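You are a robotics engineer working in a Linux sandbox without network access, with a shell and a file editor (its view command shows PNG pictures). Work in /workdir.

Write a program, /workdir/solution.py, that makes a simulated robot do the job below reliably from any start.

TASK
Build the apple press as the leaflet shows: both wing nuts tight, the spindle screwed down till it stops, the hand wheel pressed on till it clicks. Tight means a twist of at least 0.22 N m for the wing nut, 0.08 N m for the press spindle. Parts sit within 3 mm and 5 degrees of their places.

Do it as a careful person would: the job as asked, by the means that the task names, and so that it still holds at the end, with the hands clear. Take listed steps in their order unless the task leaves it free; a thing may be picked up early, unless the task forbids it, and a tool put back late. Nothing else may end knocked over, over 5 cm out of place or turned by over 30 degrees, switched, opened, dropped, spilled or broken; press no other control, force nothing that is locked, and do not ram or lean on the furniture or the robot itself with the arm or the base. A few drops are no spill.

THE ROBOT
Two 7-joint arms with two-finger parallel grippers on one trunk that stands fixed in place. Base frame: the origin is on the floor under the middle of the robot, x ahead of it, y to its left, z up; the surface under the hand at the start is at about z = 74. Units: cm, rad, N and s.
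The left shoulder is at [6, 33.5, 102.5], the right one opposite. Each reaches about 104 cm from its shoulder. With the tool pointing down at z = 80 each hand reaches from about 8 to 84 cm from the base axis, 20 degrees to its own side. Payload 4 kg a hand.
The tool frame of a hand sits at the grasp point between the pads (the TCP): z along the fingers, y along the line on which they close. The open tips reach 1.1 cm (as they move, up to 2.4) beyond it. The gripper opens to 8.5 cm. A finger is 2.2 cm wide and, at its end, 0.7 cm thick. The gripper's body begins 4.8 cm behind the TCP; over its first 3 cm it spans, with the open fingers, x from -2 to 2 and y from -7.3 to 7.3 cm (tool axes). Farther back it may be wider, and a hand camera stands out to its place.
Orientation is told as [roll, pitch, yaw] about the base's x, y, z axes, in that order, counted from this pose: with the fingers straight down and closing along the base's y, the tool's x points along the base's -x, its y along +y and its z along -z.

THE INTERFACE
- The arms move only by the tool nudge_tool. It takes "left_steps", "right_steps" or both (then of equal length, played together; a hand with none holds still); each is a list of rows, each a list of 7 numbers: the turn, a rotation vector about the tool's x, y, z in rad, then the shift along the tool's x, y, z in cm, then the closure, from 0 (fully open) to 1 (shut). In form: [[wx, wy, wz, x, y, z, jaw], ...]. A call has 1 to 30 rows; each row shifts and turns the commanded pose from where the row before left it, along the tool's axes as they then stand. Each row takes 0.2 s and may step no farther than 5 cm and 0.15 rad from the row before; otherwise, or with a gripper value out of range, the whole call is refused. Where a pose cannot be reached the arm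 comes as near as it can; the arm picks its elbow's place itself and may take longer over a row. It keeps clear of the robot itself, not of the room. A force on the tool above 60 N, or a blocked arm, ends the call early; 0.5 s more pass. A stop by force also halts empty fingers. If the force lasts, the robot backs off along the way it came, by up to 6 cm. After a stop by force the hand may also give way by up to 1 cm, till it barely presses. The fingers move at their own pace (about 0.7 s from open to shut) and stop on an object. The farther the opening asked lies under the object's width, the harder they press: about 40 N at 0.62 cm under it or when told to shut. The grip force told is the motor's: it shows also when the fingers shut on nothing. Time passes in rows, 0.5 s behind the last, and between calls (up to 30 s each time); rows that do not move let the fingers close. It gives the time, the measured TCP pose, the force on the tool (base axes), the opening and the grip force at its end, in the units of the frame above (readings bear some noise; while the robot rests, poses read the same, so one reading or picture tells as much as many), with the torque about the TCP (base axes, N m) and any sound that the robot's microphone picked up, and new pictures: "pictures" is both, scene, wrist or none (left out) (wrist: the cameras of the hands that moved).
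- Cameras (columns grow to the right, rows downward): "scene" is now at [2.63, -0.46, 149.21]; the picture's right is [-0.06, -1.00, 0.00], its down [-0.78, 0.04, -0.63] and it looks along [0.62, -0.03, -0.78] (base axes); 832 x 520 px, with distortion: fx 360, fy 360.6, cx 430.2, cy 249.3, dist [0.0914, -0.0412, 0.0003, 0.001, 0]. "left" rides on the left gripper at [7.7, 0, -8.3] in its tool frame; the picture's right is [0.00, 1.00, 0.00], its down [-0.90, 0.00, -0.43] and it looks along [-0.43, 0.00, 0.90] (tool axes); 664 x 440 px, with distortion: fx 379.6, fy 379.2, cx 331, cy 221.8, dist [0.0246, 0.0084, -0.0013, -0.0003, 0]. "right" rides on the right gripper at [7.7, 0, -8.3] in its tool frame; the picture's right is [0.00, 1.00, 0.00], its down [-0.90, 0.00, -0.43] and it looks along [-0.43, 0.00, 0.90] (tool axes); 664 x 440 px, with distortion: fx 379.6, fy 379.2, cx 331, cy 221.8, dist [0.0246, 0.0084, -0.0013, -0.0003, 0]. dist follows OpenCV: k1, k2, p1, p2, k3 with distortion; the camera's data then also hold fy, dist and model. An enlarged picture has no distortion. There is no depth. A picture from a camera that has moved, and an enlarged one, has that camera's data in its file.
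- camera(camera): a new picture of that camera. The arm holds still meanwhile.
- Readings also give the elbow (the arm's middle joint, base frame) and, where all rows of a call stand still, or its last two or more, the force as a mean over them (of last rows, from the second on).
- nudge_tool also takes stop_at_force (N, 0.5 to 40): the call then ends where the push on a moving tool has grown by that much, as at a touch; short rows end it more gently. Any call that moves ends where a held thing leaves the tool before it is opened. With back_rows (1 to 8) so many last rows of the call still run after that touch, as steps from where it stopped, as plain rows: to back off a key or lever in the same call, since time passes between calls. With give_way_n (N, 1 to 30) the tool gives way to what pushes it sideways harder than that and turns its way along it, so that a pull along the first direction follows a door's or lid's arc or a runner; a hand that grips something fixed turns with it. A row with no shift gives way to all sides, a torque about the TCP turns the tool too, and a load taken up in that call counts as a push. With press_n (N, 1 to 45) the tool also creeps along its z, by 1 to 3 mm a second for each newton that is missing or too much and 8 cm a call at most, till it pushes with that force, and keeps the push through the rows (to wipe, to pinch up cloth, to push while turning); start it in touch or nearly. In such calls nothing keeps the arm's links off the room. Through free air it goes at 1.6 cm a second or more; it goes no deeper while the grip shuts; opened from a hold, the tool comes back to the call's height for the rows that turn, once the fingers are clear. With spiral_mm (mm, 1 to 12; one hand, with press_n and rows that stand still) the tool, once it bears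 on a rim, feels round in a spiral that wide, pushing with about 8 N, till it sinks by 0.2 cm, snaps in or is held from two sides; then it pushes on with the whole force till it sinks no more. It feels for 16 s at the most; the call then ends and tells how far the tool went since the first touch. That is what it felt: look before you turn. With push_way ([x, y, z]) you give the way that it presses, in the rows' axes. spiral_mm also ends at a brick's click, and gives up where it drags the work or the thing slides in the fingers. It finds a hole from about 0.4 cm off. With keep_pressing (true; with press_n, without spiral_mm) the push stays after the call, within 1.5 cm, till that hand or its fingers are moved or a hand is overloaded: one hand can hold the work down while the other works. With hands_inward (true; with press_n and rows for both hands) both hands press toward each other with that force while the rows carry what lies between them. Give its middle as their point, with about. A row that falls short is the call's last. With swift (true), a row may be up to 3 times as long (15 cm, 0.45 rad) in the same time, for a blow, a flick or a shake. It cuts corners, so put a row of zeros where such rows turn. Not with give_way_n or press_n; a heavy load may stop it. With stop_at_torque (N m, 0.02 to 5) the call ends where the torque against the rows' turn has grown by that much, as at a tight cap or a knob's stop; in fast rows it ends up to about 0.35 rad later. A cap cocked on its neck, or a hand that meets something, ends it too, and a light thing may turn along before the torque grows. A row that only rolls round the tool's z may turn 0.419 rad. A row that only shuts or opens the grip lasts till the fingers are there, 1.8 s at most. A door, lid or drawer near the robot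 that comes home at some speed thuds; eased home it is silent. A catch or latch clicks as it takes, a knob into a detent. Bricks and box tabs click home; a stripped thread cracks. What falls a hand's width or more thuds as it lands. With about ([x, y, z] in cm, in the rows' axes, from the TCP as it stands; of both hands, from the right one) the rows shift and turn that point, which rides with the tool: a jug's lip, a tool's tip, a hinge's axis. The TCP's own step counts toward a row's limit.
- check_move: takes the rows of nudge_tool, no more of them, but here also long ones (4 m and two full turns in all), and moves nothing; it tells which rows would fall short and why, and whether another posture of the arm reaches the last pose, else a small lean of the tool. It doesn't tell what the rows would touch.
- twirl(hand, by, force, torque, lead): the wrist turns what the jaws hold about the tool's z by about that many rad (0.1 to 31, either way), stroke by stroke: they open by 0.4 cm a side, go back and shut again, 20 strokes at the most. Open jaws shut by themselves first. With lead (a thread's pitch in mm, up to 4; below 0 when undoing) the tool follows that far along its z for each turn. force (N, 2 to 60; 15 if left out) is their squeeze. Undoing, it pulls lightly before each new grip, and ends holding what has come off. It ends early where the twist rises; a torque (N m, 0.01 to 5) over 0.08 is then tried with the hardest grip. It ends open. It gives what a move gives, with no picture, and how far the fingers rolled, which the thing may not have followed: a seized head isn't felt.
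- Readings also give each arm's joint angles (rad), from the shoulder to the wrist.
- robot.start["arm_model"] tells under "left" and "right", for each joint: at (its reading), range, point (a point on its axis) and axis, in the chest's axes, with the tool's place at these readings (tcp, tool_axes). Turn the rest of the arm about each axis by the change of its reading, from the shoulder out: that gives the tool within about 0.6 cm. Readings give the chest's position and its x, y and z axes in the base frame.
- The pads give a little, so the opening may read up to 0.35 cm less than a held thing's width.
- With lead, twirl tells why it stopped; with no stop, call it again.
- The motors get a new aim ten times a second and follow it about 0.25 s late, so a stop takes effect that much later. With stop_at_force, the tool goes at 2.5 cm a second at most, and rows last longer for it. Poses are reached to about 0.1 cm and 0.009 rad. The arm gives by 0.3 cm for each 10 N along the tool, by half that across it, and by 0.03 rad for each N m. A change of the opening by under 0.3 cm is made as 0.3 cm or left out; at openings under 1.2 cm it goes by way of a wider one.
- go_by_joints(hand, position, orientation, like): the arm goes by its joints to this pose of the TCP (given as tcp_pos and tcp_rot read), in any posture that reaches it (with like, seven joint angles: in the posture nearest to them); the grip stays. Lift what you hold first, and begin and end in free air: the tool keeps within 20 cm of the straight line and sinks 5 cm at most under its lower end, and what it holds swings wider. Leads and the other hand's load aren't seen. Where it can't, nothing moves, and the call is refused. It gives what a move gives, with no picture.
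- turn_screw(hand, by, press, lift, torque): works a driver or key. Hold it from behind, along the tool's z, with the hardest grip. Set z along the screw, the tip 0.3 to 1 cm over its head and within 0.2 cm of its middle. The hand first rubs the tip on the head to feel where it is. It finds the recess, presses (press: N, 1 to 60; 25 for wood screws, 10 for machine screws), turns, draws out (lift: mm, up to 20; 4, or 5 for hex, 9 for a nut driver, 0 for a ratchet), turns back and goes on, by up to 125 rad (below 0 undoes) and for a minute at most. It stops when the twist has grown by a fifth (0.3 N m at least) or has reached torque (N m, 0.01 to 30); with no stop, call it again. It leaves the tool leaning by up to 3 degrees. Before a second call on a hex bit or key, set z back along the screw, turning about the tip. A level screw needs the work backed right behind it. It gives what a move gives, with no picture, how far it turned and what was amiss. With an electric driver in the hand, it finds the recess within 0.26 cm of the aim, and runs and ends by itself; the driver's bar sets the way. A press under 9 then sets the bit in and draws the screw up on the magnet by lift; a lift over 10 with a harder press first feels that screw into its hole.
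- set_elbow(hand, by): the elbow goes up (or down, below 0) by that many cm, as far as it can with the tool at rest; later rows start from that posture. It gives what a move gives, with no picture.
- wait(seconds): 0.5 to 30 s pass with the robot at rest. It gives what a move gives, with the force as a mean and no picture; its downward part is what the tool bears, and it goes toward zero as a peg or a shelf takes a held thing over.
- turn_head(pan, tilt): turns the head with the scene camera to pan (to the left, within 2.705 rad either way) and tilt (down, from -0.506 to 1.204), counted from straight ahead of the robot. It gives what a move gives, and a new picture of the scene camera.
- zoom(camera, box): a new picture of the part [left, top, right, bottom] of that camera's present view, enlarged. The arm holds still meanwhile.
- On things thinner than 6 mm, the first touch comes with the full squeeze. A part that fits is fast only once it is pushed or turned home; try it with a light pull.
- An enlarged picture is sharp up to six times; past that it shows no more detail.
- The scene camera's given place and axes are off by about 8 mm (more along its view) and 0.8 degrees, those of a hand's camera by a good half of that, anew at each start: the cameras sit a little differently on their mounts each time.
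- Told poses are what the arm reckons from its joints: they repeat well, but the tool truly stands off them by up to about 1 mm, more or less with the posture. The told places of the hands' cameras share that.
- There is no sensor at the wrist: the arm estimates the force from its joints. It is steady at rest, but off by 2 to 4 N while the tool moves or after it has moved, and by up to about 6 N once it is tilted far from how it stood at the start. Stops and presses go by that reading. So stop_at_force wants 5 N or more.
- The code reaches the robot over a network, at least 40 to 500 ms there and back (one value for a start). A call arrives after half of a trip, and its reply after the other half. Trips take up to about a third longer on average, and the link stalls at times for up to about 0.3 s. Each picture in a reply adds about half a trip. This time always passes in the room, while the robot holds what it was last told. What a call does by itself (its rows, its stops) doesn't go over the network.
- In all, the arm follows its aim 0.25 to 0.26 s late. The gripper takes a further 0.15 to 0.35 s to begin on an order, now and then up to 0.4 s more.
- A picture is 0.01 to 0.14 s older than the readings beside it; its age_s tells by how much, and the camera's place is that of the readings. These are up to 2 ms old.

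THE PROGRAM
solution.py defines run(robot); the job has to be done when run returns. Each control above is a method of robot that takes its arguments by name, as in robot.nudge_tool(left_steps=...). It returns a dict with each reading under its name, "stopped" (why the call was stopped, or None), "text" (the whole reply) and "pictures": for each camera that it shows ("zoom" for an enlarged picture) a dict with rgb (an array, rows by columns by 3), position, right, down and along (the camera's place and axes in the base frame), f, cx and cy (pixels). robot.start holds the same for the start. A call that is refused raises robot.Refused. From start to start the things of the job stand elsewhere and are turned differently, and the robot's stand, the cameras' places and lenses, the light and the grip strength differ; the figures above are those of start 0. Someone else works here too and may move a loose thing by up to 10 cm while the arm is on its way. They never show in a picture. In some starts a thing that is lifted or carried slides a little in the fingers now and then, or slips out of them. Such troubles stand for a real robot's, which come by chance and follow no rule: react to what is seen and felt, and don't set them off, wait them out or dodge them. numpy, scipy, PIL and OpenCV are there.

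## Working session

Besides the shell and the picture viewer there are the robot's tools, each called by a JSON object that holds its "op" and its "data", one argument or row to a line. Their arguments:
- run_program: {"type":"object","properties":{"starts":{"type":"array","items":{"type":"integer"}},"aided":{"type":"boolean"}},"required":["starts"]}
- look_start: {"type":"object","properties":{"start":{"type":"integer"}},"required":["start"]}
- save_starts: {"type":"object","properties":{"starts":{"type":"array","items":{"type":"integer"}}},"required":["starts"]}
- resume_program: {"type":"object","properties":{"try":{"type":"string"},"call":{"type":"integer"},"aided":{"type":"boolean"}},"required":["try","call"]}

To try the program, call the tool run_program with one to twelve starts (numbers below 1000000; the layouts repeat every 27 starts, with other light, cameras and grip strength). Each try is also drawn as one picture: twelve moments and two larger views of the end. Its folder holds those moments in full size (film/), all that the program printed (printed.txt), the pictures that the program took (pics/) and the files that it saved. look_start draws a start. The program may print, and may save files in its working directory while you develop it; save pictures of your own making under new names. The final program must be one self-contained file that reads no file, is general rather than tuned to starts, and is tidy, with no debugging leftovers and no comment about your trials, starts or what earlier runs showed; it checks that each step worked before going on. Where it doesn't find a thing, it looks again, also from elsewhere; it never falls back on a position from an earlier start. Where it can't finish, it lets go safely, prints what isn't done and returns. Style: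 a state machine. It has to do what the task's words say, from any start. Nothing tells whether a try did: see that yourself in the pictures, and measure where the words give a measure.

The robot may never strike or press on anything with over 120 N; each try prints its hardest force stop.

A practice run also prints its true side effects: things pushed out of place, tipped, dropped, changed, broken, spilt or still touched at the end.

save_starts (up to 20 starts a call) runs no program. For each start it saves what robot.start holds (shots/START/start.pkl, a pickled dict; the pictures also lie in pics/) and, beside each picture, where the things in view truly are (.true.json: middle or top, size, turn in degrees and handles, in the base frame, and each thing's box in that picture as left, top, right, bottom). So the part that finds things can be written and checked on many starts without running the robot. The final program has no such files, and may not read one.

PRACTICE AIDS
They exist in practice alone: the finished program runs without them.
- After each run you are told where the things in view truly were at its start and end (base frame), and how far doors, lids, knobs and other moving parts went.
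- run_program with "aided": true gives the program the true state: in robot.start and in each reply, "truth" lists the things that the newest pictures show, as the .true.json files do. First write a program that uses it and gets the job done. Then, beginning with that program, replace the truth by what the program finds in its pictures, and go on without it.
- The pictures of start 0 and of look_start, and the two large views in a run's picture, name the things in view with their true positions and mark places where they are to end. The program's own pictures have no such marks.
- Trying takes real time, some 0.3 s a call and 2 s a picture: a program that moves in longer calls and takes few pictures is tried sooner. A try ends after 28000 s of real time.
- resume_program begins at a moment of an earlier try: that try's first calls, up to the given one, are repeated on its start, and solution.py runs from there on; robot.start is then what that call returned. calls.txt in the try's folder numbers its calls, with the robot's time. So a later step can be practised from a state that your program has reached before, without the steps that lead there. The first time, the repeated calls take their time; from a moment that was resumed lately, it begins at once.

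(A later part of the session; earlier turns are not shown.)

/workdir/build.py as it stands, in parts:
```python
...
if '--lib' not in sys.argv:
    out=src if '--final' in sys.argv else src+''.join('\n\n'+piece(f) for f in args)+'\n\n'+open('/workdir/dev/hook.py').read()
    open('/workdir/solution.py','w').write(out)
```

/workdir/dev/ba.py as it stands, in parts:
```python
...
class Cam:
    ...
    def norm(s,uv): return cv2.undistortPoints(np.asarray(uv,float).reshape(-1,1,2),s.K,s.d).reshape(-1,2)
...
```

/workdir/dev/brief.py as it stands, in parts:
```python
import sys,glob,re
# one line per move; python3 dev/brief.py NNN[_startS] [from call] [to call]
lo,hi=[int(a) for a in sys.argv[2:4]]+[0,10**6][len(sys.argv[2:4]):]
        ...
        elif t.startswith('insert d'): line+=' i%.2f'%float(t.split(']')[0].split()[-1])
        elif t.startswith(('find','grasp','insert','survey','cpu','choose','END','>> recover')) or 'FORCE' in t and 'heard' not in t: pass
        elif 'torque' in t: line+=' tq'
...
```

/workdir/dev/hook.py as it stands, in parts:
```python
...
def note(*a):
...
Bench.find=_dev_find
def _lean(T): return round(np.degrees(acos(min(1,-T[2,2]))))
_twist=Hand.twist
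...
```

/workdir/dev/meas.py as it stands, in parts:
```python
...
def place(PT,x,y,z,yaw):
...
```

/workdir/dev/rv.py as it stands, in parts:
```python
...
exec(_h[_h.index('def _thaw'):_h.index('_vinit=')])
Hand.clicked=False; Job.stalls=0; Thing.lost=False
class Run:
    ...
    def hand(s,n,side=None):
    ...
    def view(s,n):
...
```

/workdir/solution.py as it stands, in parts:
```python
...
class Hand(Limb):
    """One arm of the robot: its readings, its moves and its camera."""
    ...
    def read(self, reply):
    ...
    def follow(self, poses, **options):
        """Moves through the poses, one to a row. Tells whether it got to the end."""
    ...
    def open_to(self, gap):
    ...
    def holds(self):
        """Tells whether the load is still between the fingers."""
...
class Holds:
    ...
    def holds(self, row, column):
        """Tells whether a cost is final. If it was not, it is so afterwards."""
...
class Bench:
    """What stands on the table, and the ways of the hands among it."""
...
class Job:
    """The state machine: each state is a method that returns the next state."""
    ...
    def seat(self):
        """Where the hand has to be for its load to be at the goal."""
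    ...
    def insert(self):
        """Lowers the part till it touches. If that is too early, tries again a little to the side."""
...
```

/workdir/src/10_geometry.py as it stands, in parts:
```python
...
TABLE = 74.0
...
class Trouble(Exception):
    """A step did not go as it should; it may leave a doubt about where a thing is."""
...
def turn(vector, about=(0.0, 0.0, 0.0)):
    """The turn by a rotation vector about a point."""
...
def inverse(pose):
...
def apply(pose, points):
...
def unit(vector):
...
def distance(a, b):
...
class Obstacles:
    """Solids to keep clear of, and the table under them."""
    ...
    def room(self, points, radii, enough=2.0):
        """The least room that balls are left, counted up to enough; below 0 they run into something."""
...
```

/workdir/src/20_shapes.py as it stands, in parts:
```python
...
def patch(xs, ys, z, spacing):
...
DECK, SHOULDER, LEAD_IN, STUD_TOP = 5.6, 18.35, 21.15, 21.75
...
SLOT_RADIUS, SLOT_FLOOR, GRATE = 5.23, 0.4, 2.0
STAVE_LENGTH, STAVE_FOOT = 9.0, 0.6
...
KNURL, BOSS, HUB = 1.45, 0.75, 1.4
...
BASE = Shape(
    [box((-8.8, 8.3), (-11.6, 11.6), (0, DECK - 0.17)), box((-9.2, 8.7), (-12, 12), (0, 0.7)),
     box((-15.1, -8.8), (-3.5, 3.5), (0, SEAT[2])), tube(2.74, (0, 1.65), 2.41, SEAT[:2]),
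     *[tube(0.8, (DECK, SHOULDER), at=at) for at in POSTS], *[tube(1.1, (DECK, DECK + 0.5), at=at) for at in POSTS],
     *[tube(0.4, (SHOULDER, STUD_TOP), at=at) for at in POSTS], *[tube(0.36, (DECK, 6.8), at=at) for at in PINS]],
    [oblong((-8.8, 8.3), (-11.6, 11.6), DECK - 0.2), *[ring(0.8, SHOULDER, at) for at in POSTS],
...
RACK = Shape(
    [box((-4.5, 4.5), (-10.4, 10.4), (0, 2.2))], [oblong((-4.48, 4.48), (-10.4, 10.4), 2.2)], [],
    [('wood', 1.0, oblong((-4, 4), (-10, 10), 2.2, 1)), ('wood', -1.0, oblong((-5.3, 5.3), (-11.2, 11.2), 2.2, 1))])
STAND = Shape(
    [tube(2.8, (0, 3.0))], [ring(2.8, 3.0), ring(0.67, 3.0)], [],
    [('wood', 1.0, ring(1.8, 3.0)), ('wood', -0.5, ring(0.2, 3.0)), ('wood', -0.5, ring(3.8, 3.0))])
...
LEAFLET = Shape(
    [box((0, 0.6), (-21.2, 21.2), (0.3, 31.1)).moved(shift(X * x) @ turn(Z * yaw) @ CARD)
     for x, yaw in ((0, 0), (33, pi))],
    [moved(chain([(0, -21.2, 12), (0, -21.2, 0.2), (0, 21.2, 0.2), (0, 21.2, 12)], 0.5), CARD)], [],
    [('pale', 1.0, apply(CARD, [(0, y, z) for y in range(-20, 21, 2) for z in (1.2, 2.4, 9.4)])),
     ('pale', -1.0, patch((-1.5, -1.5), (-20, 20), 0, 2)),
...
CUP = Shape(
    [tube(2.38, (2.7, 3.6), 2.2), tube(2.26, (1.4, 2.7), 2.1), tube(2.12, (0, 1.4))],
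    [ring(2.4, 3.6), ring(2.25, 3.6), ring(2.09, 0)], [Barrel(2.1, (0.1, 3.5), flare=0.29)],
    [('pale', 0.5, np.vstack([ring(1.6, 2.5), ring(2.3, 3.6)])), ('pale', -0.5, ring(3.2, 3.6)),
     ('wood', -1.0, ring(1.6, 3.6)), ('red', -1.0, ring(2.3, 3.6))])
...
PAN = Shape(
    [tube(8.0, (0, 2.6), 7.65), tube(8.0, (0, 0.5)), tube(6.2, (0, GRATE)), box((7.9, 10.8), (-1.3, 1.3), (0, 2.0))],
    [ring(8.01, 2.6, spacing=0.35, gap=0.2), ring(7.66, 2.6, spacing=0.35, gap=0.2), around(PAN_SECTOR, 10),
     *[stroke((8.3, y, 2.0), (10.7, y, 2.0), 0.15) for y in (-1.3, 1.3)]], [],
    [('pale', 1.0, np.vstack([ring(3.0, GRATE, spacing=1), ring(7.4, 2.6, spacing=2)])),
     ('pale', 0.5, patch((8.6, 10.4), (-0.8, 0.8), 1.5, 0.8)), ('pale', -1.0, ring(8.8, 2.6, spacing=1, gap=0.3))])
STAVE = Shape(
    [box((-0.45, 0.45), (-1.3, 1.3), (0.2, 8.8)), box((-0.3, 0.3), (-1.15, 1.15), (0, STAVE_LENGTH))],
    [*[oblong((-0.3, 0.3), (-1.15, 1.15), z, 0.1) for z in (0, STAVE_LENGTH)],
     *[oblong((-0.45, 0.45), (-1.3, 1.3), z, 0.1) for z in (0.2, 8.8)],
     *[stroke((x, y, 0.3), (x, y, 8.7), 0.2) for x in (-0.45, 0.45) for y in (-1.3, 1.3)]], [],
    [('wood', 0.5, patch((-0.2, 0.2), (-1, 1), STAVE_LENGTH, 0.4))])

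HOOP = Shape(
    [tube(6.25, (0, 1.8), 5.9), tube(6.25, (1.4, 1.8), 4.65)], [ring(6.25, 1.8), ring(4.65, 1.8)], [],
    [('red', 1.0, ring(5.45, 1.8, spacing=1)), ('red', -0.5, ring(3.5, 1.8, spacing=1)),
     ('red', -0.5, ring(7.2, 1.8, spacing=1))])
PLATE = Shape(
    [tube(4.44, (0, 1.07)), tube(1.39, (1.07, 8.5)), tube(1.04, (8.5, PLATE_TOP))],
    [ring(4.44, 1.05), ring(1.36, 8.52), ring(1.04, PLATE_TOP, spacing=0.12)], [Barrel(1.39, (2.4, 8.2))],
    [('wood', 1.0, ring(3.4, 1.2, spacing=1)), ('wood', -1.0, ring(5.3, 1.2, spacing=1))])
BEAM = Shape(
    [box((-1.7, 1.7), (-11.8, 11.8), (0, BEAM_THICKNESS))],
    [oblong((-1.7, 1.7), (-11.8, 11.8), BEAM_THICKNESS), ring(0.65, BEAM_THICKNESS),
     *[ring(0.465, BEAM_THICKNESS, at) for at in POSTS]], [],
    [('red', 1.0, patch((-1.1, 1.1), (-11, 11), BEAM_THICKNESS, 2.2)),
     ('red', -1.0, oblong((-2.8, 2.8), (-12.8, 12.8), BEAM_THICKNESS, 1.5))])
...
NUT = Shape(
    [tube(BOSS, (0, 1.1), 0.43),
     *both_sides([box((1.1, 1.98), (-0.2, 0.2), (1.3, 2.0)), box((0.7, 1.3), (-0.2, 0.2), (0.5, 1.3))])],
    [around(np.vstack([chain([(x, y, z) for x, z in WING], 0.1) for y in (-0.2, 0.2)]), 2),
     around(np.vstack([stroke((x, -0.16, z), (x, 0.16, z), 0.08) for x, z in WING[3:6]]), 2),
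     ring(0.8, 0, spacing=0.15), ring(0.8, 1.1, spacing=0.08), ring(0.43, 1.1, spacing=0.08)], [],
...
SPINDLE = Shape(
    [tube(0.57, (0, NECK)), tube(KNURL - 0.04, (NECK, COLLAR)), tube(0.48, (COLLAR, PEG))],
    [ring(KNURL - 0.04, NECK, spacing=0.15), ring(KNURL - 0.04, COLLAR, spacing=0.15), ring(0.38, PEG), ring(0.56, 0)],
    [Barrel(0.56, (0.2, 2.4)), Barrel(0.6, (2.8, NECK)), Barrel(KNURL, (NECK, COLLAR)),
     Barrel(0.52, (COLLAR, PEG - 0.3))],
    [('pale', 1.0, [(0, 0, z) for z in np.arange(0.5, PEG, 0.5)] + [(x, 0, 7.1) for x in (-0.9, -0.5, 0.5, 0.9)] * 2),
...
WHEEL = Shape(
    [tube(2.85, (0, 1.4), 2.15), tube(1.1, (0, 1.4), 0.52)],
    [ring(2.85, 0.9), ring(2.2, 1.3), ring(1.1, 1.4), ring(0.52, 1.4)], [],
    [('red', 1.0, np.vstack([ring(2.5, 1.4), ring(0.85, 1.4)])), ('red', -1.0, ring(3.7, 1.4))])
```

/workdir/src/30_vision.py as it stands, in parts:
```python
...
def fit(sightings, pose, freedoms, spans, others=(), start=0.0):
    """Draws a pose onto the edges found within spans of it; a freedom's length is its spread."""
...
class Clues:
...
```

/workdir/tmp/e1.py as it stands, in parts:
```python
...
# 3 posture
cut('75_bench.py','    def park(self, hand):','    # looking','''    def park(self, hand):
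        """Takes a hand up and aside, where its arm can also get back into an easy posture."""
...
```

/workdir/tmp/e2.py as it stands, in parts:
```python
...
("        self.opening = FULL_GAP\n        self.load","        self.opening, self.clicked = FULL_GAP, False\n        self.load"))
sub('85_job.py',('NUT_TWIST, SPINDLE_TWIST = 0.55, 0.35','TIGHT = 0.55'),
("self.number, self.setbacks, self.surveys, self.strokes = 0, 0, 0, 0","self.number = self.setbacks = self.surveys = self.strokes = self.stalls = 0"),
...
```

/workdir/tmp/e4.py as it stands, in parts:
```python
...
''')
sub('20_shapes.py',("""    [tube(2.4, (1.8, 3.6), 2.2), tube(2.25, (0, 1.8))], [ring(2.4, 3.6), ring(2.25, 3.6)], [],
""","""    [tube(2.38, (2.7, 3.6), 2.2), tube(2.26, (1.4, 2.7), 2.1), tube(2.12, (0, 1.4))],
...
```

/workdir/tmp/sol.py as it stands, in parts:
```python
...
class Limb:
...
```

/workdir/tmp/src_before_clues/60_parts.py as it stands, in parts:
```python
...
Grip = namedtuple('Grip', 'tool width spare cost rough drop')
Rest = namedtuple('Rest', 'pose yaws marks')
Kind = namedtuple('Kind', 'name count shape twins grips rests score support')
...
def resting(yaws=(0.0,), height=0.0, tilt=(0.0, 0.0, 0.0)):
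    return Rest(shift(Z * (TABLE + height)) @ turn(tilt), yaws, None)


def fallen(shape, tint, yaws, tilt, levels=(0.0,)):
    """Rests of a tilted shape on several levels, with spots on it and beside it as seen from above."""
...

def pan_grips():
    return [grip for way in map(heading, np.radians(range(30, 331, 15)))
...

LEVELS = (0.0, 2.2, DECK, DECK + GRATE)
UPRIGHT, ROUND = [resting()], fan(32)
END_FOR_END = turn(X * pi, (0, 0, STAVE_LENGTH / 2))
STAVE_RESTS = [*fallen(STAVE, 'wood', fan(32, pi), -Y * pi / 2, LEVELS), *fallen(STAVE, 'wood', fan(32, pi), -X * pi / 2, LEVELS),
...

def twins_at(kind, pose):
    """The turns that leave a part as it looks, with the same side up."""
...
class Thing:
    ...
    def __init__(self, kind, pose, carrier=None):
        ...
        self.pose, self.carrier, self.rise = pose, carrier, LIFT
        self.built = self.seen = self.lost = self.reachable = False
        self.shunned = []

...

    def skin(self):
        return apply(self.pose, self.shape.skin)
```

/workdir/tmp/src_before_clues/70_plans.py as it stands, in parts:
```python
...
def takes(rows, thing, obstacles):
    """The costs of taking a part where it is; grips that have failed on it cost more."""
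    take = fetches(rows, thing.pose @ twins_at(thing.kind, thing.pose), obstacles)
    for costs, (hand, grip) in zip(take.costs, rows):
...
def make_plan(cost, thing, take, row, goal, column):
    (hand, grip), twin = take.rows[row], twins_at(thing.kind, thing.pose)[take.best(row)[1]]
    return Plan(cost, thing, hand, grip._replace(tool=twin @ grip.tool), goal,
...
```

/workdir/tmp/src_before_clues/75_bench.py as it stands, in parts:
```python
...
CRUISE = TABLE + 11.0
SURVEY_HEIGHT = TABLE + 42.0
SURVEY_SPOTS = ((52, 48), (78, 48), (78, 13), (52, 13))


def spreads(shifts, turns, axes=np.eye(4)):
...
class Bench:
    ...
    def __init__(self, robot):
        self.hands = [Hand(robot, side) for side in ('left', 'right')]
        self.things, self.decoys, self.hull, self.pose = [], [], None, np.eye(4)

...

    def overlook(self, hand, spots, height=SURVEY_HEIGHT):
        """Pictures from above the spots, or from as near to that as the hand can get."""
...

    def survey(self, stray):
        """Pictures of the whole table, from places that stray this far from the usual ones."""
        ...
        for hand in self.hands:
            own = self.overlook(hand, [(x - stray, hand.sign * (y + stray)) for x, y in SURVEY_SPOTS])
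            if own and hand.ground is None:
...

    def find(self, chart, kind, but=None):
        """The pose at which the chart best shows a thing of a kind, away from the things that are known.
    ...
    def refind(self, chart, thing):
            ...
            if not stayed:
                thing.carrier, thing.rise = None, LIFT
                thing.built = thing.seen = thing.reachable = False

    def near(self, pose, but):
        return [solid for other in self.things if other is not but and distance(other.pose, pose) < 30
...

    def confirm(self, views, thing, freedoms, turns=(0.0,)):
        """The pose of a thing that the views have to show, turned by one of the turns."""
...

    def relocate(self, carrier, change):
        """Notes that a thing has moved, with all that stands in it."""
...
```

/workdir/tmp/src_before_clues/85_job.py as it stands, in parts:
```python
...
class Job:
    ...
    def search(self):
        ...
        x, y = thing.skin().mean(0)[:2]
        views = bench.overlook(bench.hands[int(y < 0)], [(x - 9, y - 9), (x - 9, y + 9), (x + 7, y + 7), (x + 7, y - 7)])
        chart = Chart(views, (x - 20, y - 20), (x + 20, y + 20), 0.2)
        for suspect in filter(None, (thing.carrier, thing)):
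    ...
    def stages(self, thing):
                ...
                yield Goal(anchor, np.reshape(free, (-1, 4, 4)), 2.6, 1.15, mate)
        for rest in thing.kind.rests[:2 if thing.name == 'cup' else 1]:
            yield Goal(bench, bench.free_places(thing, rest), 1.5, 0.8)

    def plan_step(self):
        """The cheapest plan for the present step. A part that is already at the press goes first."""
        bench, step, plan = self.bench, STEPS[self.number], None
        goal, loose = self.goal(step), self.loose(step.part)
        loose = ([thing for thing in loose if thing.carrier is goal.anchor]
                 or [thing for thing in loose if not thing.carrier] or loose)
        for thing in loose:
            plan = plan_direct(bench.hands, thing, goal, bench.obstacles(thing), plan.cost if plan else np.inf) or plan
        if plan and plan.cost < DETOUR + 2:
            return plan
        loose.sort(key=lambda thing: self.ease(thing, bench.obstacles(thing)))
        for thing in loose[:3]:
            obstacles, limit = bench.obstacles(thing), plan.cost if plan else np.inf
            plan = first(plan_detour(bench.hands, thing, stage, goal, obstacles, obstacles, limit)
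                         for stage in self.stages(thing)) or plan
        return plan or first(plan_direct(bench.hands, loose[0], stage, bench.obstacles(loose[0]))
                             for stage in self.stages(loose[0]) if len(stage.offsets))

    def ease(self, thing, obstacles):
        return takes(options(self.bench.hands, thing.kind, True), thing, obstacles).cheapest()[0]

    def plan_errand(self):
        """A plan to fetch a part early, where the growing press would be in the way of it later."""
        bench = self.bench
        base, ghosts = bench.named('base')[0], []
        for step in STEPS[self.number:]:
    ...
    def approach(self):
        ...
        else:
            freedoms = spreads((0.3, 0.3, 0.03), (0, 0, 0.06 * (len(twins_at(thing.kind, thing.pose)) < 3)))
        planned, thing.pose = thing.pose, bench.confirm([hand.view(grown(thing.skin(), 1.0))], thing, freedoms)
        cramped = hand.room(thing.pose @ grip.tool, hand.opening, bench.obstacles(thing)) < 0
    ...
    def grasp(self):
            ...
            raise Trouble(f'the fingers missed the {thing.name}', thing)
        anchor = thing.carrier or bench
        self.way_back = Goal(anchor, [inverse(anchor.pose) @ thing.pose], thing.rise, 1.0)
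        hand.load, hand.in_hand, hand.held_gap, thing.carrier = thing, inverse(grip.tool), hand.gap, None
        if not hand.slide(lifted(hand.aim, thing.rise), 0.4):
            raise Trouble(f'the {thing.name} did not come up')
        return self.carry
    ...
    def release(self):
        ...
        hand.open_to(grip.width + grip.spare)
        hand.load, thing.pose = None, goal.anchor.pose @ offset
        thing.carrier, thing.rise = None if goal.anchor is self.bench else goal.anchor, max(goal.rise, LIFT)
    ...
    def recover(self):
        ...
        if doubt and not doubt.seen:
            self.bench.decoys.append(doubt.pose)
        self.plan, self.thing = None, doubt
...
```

View /workdir/tmp/a.png

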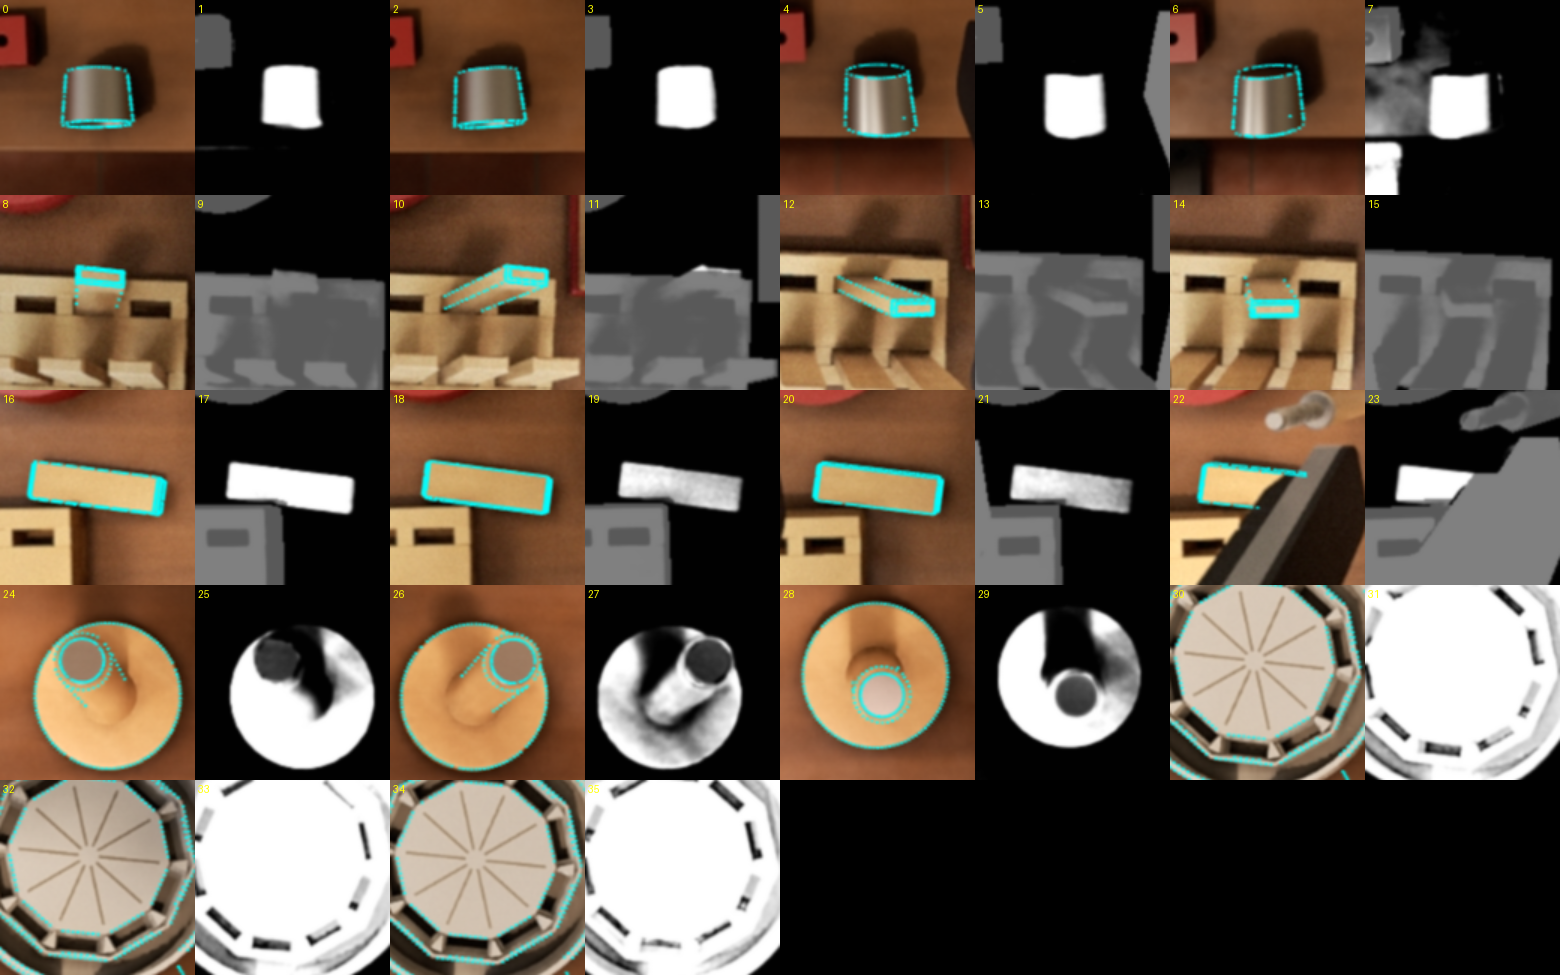

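```bash
cd /workdir/tmp; cat > e5.py <<'E'
from sub import *
sub('20_shapes.py',("[('wood', 0.5, patch((-0.2, 0.2), (-1, 1), STAVE_LENGTH, 0.4))])","[('wood', 1.0, [(0.45, y, z + 0.5) for y in (-0.9, 0.9) for z in range(9)])])"))
sub('60_parts.py',("Rest = namedtuple('Rest', 'pose yaws marks')","Rest = namedtuple('Rest', 'pose yaws')"),
("@ turn(tilt), yaws, None)","@ turn(tilt), yaws)"))
cut('60_parts.py','def fallen(','def pan_grips','')
cut('60_parts.py','LEVELS = (0.0','def twins_at','''UPRIGHT = [resting()]
END_FOR_END = turn(X * pi, (0, 0, STAVE_LENGTH / 2))

# A part begins in the first of its rests, and can be put down in any of them.
KINDS = {kind.name: kind for kind in (
    Kind('base', 1, BASE, spins(1), [], [resting(np.arange(-0.32, 0.33, 0.04))], 1.3, 0.3),
    Kind('leaflet', 1, LEAFLET, spins(1), [], [resting(np.arange(-0.51, 0.52, 0.03))], 1.1, 0.3),
    Kind('rack', 1, RACK, spins(2), [], [resting(fan(52, pi))], 0.6, 0.3),
    Kind('pan', 1, PAN, spins(1), pan_grips(), [resting(fan(60))], 1.5, 0.35),
    Kind('hoop', 1, HOOP, spins(24), pinches((5.385, 0, 1.3), X, 1.05, 1.73, 1.4, either_way(LEANS)),
         UPRIGHT, 1.0, 0.35),
    Kind('plate', 1, PLATE, spins(24), pinches((0, 0, 7.5), X, 1.1, 2.78, 1.4, LEANS + (58, 64)), UPRIGHT, 0.9, 0.35),
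    Kind('stand', 1, STAND, spins(1), [], UPRIGHT, 1.0, 0.3),
    Kind('beam', 1, BEAM, spins(2), pinches((0, 0, 1.1), X, 0.85, 3.4, 1.4), [resting(fan(62, pi))], 0.7, 0.35),
    Kind('wheel', 1, WHEEL, spins(24), pinches((0, 0, 0.8), X, 0.62, 5.7, 1.2), UPRIGHT, 0.85, 0.35),
    Kind('spindle', 1, SPINDLE, spins(24), spindle_grips(), [resting(fan(62), 0.56, X * (pi / 2 - DROOP))], 1.0, 0.3),
    Kind('cup', 1, CUP, spins(24), cup_grips(), [*UPRIGHT, resting(fan(32), 2.1, X * 1.485)], 0.5, 0.35),
    Kind('nut', 2, NUT, spins(2), nut_grips(), [resting(fan(32), BOSS, X * pi / 2)], 0.5, 0.3),
    Kind('stave', 10, STAVE, np.r_[spins(2), END_FOR_END @ spins(2)], stave_grips(),
         [resting(fan(32, pi), 0.45, -Y * pi / 2)], 0.6, 0.3))}


''')
sub('60_parts.py',("self.built = self.seen = self.lost = self.reachable = False","self.built = self.seen = self.lost = self.fallen = self.reachable = False"),
("""    def skin(self):
        return apply(self.pose, self.shape.skin)""","""    def skin(self):
        return apply(self.pose, self.shape.skin)

    def twins(self):
        return self.kind.twins if self.fallen else twins_at(self.kind, self.pose)"""))
sub('70_plans.py',("thing.pose @ twins_at(thing.kind, thing.pose), obstacles","thing.pose @ thing.twins(), obstacles"),
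("twins_at(thing.kind, thing.pose)[take.best(row)[1]]","thing.twins()[take.best(row)[1]]"))
cut('75_bench.py','    def overlook(self','    def survey(self','''    def overlook(self, hand, spots, target=None):
        """Pictures from as near above the spots as the hand can get, straight down or towards a target."""
        views = []
        hand.opening = FULL_GAP
        for spot in np.c_[spots, np.full(len(spots), TABLE)]:
            for back, up in itertools.product((0, 8, 16, 24), (42, 48)):
                eye = spot + up * Z - back * unit((spot - hand.shoulder) * (1, 1, 0))
                pose = hand.looking(eye, spot if target is None else target)
                if (hand.strain(pose)[0] < np.inf and hand.room(pose, FULL_GAP, self.obstacles()) >= 2
                        and self.route(hand, pose)):
                    self.send(hand, pose)
                    views.append(hand.view())
                    break
        return views

''')
sub('75_bench.py',("SURVEY_HEIGHT = TABLE + 42.0\n",""),("SURVEY_SPOTS = ((52, 48), (78, 48), (78, 13), (52, 13))\n","SURVEY_SPOTS = ((52, 48), (78, 48), (78, 13), (52, 13))\nLEVELS = (0.0, 2.2, DECK, DECK + GRATE)\n"),
("(x - stray, hand.sign * (y + stray))","(x + stray, hand.sign * (y + stray))"))
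cut('75_bench.py','    def find(self, chart','    def near(self','''    def vacant(self, pose, kind, but):
        """Tells whether a pose is neither that of a known thing of the kind, nor one that proved false."""
        taken = self.decoys + [other.pose for other in self.named(kind.name) if other is not but]
        middle = kind.shape.skin.mean(0)
        return all(np.linalg.norm(apply(pose - other, middle)) > 1.2 for other in taken)

    def find(self, chart, kind, but=None):
        """The pose at which the chart best shows a thing of a kind on the table, clear of the known things."""
        sightings, obstacles = [(view, kind.shape) for view in chart.views], Obstacles(self.solids(but), 0.0)

        def possible(pose, slack):
            return obstacles.room(apply(pose, kind.shape.skin), 0.0) > -slack and self.vacant(pose, kind, but)

        found = [(score, pose) for score, pose in chart.search(kind.shape, kind.rests[0], 5)
                 if score > kind.score and possible(pose, 0.8)]
        best, least = None, 1.0
        for score, pose in found[:4]:
            match = fit(sightings, pose, spreads((0.3, 0.3, 0), (0, 0, 0.1)), SPANS, self.near(pose, but))
            merit = match.support + 0.7 * score / kind.score
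            if merit > least and possible(match.pose, 0.25):
                best, least = match.pose, merit
        return best

    def hunt(self, chart, thing):
        """The pose of a part that may have fallen, and may lie anyhow on other things or lean on them."""
        shape, rest, obstacles = thing.shape, thing.kind.rests[0], self.obstacles(thing)
        clues = Clues(chart, shape, [other for other in self.things if other is not thing and not other.lost])
        guesses = [(pose, 0.0) for level in LEVELS
                   for _, pose in chart.search(shape, rest._replace(pose=lifted(rest.pose, level)), 3)]
        guesses += [(pose, 1.0) for pose in clues.search(np.r_[thing.skin().mean(0)[:2], TABLE + 4])]
        best, least, fields = None, 0.95, clues.fields(0.05)
        for pose, askew in guesses:
            freedoms = spreads((0.3, 0.3, 0.3), (0.08 * askew, 0.08 * askew, 0.1))
            match = fit([(view, shape) for view in chart.views], pose, freedoms, SPANS, self.near(pose, thing))
            merit = match.support + clues.scores(match.pose[None], fields)[0] + 0.15 * (1 - askew)
            skin = apply(match.pose, shape.skin)
            if (merit > least and match.support > 0.35 and match.count > 40 and obstacles.room(skin, 0.0) < 0.6
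                    and self.vacant(match.pose, thing.kind, thing)):
                gap = skin[:, 2].min() - TABLE
                best, least = lifted(match.pose, -gap if gap < 0.6 else 0.0), merit
        return best

    def refind(self, chart, thing):
        """Brings a lost thing up to date, if the chart shows it where it was or somewhere else."""
        turns = fan(4, pi) if thing.built and thing.name == 'nut' else (0.0,)
        match = self.best_match(chart.views, thing, spreads((0.3, 0.3, 0.05), (0, 0, 0.08)), turns)
        pose = match.pose
        if match.support < 0.55 or match.count < 40 or not self.vacant(pose, thing.kind, thing):
            pose = self.hunt(chart, thing) if thing.kind.grips else self.find(chart, thing.kind, thing)
            if thing.built and (match.support > 0.25 if pose is None else distance(pose, thing.pose) < 1.5):
                pose = thing.pose
            elif pose is not None:
                thing.carrier, thing.rise, thing.fallen = None, LIFT, True
                thing.built = thing.seen = thing.reachable = False
        if pose is not None:
            self.relocate(thing, pose @ inverse(thing.pose))
            thing.lost = False

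''')
cut('75_bench.py','    def confirm(self','    def relocate','''    def best_match(self, views, thing, freedoms, turns):
        matches = [self.match(views, thing, freedoms, thing.pose @ turn(Z * by)) for by in turns]
        return max(matches, key=lambda match: match.support)

    def confirm(self, views, thing, freedoms, turns=(0.0,)):
        """The pose of a thing that the views have to show, turned by one of the turns."""
        match = self.best_match(views, thing, freedoms, turns)
        if match.support < thing.kind.support:
            raise Trouble(f'the {thing.name} is not seen where it should be', thing)
        thing.seen = True
        return match.pose

''')
sub('75_bench.py',("LEVELS = (0.0, 2.2, DECK, DECK + GRATE)\n","LEVELS = (0.0, 2.2, DECK, DECK + GRATE)\nSPANS = (0.4, 0.25, 0.15, 0.1)\n"))
sub('85_job.py',("""        views = bench.overlook(bench.hands[int(y < 0)], [(x - 9, y - 9), (x - 9, y + 9), (x + 7, y + 7), (x + 7, y - 7)])
""","""        near = max(x - 10, 52)
        spots = [(near, y - 12), (near, y + 12), (near + 20, y + 10), (near + 20, y - 10)]
        views = bench.overlook(bench.hands[int(y < 0)], spots, np.array([x - 2, y, TABLE]))
"""),
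("for rest in thing.kind.rests[:2 if thing.name == 'cup' else 1]:","for rest in thing.kind.rests:"),
("""            freedoms = spreads((0.3, 0.3, 0.03), (0, 0, 0.06 * (len(twins_at(thing.kind, thing.pose)) < 3)))
""","""            tilt, yaw = 0.015 * thing.fallen, 0.06 * (len(twins_at(thing.kind, thing.pose)) < 3)
            freedoms = spreads((0.3, 0.3, 0.03 + 2 * tilt), (tilt, tilt, yaw))
"""),
("""        if not hand.slide(lifted(hand.aim, thing.rise), 0.4):
""","""        rise, obstacles = thing.rise, bench.obstacles(thing)
        while thing.fallen and rise < 10 and obstacles.room(thing.skin() + Z * rise, 0.0) < 0.3:
            rise += 1.0
        self.way_back = self.way_back._replace(rise=rise)
        if not hand.slide(lifted(hand.aim, rise), 0.4):
"""),
("hand.load, thing.pose = None, goal.anchor.pose @ offset","hand.load, thing.pose, thing.fallen = None, goal.anchor.pose @ offset, thing.fallen and goal is self.way_back"))
cut('85_job.py','        anchor = thing.carrier or bench\n','        if not hand.slide(lifted(hand.aim, rise)','''        anchor, rise, obstacles = thing.carrier or bench, thing.rise, bench.obstacles(thing)
        while thing.fallen and rise < 10 and obstacles.room(thing.skin() + Z * rise, 0.0) < 0.3:
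            rise += 1.0
        self.way_back = Goal(anchor, [inverse(anchor.pose) @ thing.pose], rise, 1.0)
        hand.load, hand.in_hand, hand.held_gap, thing.carrier = thing, inverse(grip.tool), hand.gap, None
''')
cut('85_job.py','    def plan_step(self):','    def ease(self','''    def plan_step(self):
        """A plan for the present step. Parts that are already at the press go first, then stray ones."""
        step = STEPS[self.number]
        goal, loose = self.goal(step), self.loose(step.part)
        groups = ([thing for thing in loose if thing.carrier is goal.anchor],
                  [thing for thing in loose if not thing.carrier],
                  [thing for thing in loose if thing.carrier not in (goal.anchor, None)])
        return first(self.plan_for(group, goal) for group in groups if group)

    def plan_for(self, things, goal):
        """The cheapest plan to bring one of the things to the goal, or at least to a better place."""
        bench, plan = self.bench, None
        for thing in things:
            plan = plan_direct(bench.hands, thing, goal, bench.obstacles(thing), plan.cost if plan else np.inf) or plan
        if plan and plan.cost < DETOUR + 2:
            return plan
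        things = sorted(things, key=lambda thing: self.ease(thing, bench.obstacles(thing)))
        for thing in things[:3]:
            obstacles, limit = bench.obstacles(thing), plan.cost if plan else np.inf
            plan = first(plan_detour(bench.hands, thing, stage, goal, obstacles, obstacles, limit)
                         for stage in self.stages(thing)) or plan
        return plan or first(plan_direct(bench.hands, things[0], stage, bench.obstacles(things[0]))
                             for stage in self.stages(things[0]) if len(stage.offsets))

''')
E
python3 e5.py; cd ..; python3 build.py --lib; sed -i 's/Thing.lost=False/Thing.lost=Thing.fallen=False/' dev/rv.py; cat tmp/t.py; python3 tmp/t.py 2>&1 | tail -30
```

```text
import sys; sys.path.insert(0,'/workdir/dev')
from sv import *
import offline as O, sol
F=O.F
for s in [int(a) for a in sys.argv[1:]]:
    t=time.time(); V=survey(s); b=Bench(O.Rb); ch=Chart(V,(36,-72),(104,72),0.25); out=[]
    log=[]; f0=sol.fit
    def f(*a,**k): m=f0(*a,**k); log.append(m); return m
    sol.fit=f
    for kind in KINDS.values():
        for i in range(kind.count if kind.name!='stave' else 0):
            log.clear(); p=b.find(ch,kind)
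            if p is None: out.append(kind.name+':NONE'); continue
            b.things.append(Thing(kind,p)); d=min(distance(p,q) for q in F[s][kind.name]); sup=[m.support for m in log if m.pose is p][0]
            out.append('%s %.2f%s'%(kind.name[:2],sup,' OFF %.1f'%d if d>0.25 else ''))
            if kind.name=='rack': b.things+=[Thing(KINDS['stave'],p@q,b.things[-1]) for q in POCKETS]
    sol.fit=f0
    print(s,' '.join(out),'%.0fs'%(time.time()-t),flush=True)
```

```bash
cd /workdir/tmp; cat > e6.py <<'E'
from sub import *
cut('75_bench.py','    def vacant(self','    def find(self','''    def vacant(self, pose, kind, but):
        """Tells whether a pose is neither that of a known thing of the kind, nor one that proved false."""
        def apart(other):
            return np.linalg.norm(apply(pose - other, kind.shape.skin.mean(0))) > 1.2

        return (all(apart(other.pose) for other in self.named(kind.name) if other is not but)
                and all(apart(decoy) or abs(pose[:3, 2] @ decoy[:3, 2]) < 0.95 for decoy in (but.decoys if but else ())))

''')
sub('75_bench.py',("self.things, self.decoys, self.hull, self.pose = [], [], None, np.eye(4)","self.things, self.hull, self.pose = [], None, np.eye(4)"),
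("                thing.carrier, thing.rise, thing.fallen = None, LIFT, True\n","                thing.carrier, thing.rise = None, LIFT\n                thing.fallen = not np.allclose(pose[2], thing.kind.rests[0].pose[2], atol=0.001)\n"),
("""        guesses = [(pose, 0.0) for level in LEVELS
                   for _, pose in chart.search(shape, rest._replace(pose=lifted(rest.pose, level)), 3)]
        guesses += [(pose, 1.0) for pose in clues.search(np.r_[thing.skin().mean(0)[:2], TABLE + 4])]
""","""        guesses = [(pose, 0.02 * bool(level), 0.15) for level in LEVELS
                   for _, pose in chart.search(shape, rest._replace(pose=lifted(rest.pose, level)), 3)]
        guesses += [(pose, 0.08, 0.0) for pose in clues.search(np.r_[thing.skin().mean(0)[:2], TABLE + 4])]
"""),("""        for pose, askew in guesses:
            freedoms = spreads((0.3, 0.3, 0.3), (0.08 * askew, 0.08 * askew, 0.1))
""","""        for pose, tilt, favour in guesses:
            freedoms = spreads((0.3, 0.3, 4 * tilt), (tilt, tilt, 0.1))
"""),("+ 0.15 * (1 - askew)","+ favour"),("-gap if gap < 0.6 else 0.0","-gap if tilt and gap < 0.6 else 0.0"))
sub('60_parts.py',("self.shunned = []","self.shunned, self.decoys = [], []"))
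sub('85_job.py',("self.bench.decoys.append(doubt.pose)","doubt.decoys.append(doubt.pose)"))
E
python3 e6.py; cd ..; python3 build.py --lib; sed -i 's/Thing.lost=Thing.fallen=False/Thing.lost=Thing.fallen=False; Thing.decoys=[]/' dev/rv.py; (python3 tmp/t.py 0 1 3 4 5 7 10 > tmp/o1.txt 2>&1 &  python3 tmp/t.py 12 15 16 20 23 25 > tmp/o2.txt 2>&1; wait); cat tmp/o1.txt tmp/o2.txt
```

```text
0 ba 0.63 le 0.76 ra 0.72 pa 0.92 ho 0.86 pl 0.85 st 0.96 be 0.96 wh 0.79 sp 0.47 cu 0.79 nu 0.55 nu 0.52 16s
1 ba 0.76 le 0.81 OFF 0.4 ra 0.87 pa 0.69 ho 0.90 pl 0.89 st 0.89 be 0.75 wh 0.68 sp 0.44 OFF 0.8 cu 0.57 nu 0.65 nu 0.71 15s
3 ba 0.61 le 0.55 OFF 0.4 ra 0.85 pa 0.69 ho 0.90 pl 0.94 st 0.92 be 0.80 wh 0.66 sp 0.44 cu 0.52 nu 0.56 nu 0.49 16s
4 ba 0.66 le 0.61 ra 0.77 pa 0.72 ho 0.84 pl 0.87 st 0.92 be 0.94 wh 0.70 sp 0.50 OFF 0.9 cu 0.53 nu 0.64 nu 0.63 16s
5 ba 0.75 le 0.84 ra 0.71 pa 0.71 ho 0.99 pl 0.86 st 0.85 be 0.92 wh 0.57 sp 0.48 cu 0.53 nu 0.54 nu 0.57 16s
7 ba 0.67 le 0.81 OFF 0.5 ra 0.69 pa 0.77 ho 0.98 pl 0.88 st 0.91 be 0.91 wh 0.56 sp 0.38 OFF 0.4 cu 0.56 nu 0.79 nu 0.66 16s
10 ba 0.66 le 0.84 ra 0.73 pa 0.80 ho 0.97 pl 0.79 st 0.94 be 0.86 wh 0.64 sp 0.55 cu 0.72 nu 0.62 nu 0.68 15s
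12 ba 0.73 le 0.85 ra 0.66 pa 0.76 ho 0.95 pl 0.74 st 0.82 be 0.89 wh 0.72 sp 0.58 OFF 0.4 cu 0.74 nu 0.72 nu 0.70 16s
15 ba 0.77 le 0.77 ra 0.73 pa 0.76 ho 0.99 pl 0.83 st 0.95 be 0.94 wh 0.66 sp 0.53 OFF 0.6 cu 0.65 nu 0.70 nu 0.68 15s
16 ba 0.65 le 0.56 ra 0.80 pa 0.57 ho 0.93 pl 0.80 st 0.82 be 0.95 wh 0.67 sp 0.41 cu 0.73 nu 0.54 nu 0.56 16s
20 ba 0.65 le 0.82 OFF 0.9 ra 0.66 pa 0.74 ho 0.75 pl 0.84 st 0.88 be 0.86 wh 0.68 sp 0.44 cu 0.66 nu 0.75 nu 0.81 16s
23 ba 0.65 le 0.83 ra 0.71 pa 0.74 ho 0.96 pl 0.92 st 0.94 be 0.77 wh 0.63 sp 0.47 OFF 0.4 cu 0.61 nu 0.57 nu 0.54 17s
25 ba 0.72 le 0.86 ra 0.75 pa 0.83 ho 0.89 pl 0.86 st 0.95 be 0.92 wh 0.70 sp 0.53 OFF 0.5 cu 0.68 nu 0.65 nu 0.61 16s
```

```bash
cd /workdir; cat > dev/inj.py <<'E'
# dev: drops parts on purpose, skips the screwing
import random as _rnd
_RATE={'stave':0.4,'cup':0.6,'pan':0.5,'hoop':0.5,'plate':0.6,'beam':0.5,'nut':0.5,'spindle':0.6,'wheel':0.6}
_carry=Job.carry
def carry(s):
    if not hasattr(_rnd,'_dropped'): _rnd._dropped=set(); _rnd.seed(str(s.robot.start['left_tcp_pos'])+str(s.bench.things[0].pose[:3,3].round(2)))
    h=s.hand
    if s.number not in _rnd._dropped and s.plan.goal is not s.way_back:
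        _rnd._dropped.add(s.number)
        st=s.bench.route(h,lifted(s.seat(),s.plan.goal.rise))
        if st and _rnd.random()<_RATE[s.thing.name]:
            P=[p for q in st for p in q]; z0=h.aim[2,3]-s.way_back.rise
            lo=next((i for i,p in enumerate(P) if p[2,3]>z0+6),0); k=lo if _rnd.random()<0.4 else _rnd.randint(lo,max(lo,len(P)-4))
            if k>0: h.follow(P[:k])
            o=h.opening; h.opening=min(8.5,h.gap+1.2); h.follow(P[k:k+2]+[P[k:k+2][-1]]*2); h.open_to(o)
            note('## DROP',s.thing.name,s.thing.skin().mean(0),'gap',h.gap)
            if not h.holds(): raise Trouble('dropped')
    return _carry(s)
Job.carry=carry
def reach_nut(s): return s.advance
def reach_spindle(s): return s.advance
Job.reach_nut=reach_nut; Job.reach_spindle=reach_spindle
_STOP=lambda s,name: name=='insert' and s.thing.name=='wheel' and s.plan.goal.final
_MOST=1100
E
python3 - <<'E'
import sys; sys.path.insert(0,'/workdir/tmp')
from sub import *
sub('dev/hook.py',("def _lean(T)","""_hunt=Bench.hunt
def _dev_hunt(s,chart,thing):
    t=_hunt(s,chart,thing)
    if t is None: note('   hunt',thing.name,None); return t
    c=apply(t,(thing.shape.skin.min(0)+thing.shape.skin.max(0))/2); q=_STATE['truth'] and min(_STATE['truth'],key=lambda q:np.linalg.norm(q['centre']-c))
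    note('   hunt',thing.name,c,'tilt %.0f'%np.degrees(acos(min(1,t[2,2]))),*(('truth',q['name'],q['centre']-c,'tilt',q['tilt']) if q else ())); return t
Bench.hunt=_dev_hunt
_swing=Hand.swing
def _dev_swing(s,pose): d=s.drift(); r=_swing(s,pose); note('   swing',s.side,'drift %.2f -> %.2f'%(d,s.drift()),r); return r
Hand.swing=_dev_swing
def _lean(T)"""))
sub('dev/brief.py',("t.startswith(('find',","t.startswith('swing'): line+=' ~'+t.split()[3]\n        elif t.startswith(('find',"))
E
python3 build.py dev/inj.py; python3 -c "
import ast;ast.parse(open('/workdir/solution.py').read())"; timeout 500 python3 dev/offline.py 0 2>&1 | tail -3
```

```text
0 [68. -5.] nu*:R20/20r=8.2 cu:R0/0=0.0 pa:R15/15=0.1 st:R40/40=0.7 st:R12/12=0.5 st:L12/12=0.7 st:R15/15=0.5 st:L15/15=1.0 st:L18/18=0.6 st:L12/12=0.3 st:L12/12=0.3 st:L4/4=0.7 st:L12/12=0.3 ho:L15/15=1.1 pl:L22/22=0.1 be:R28/28=0.9 nu:R24/66=1.7[R0] nu:R24/66=3.7[L4] sp:R58/25=1.0[R22] wh:R22/22=0.9[R8] 20s
```

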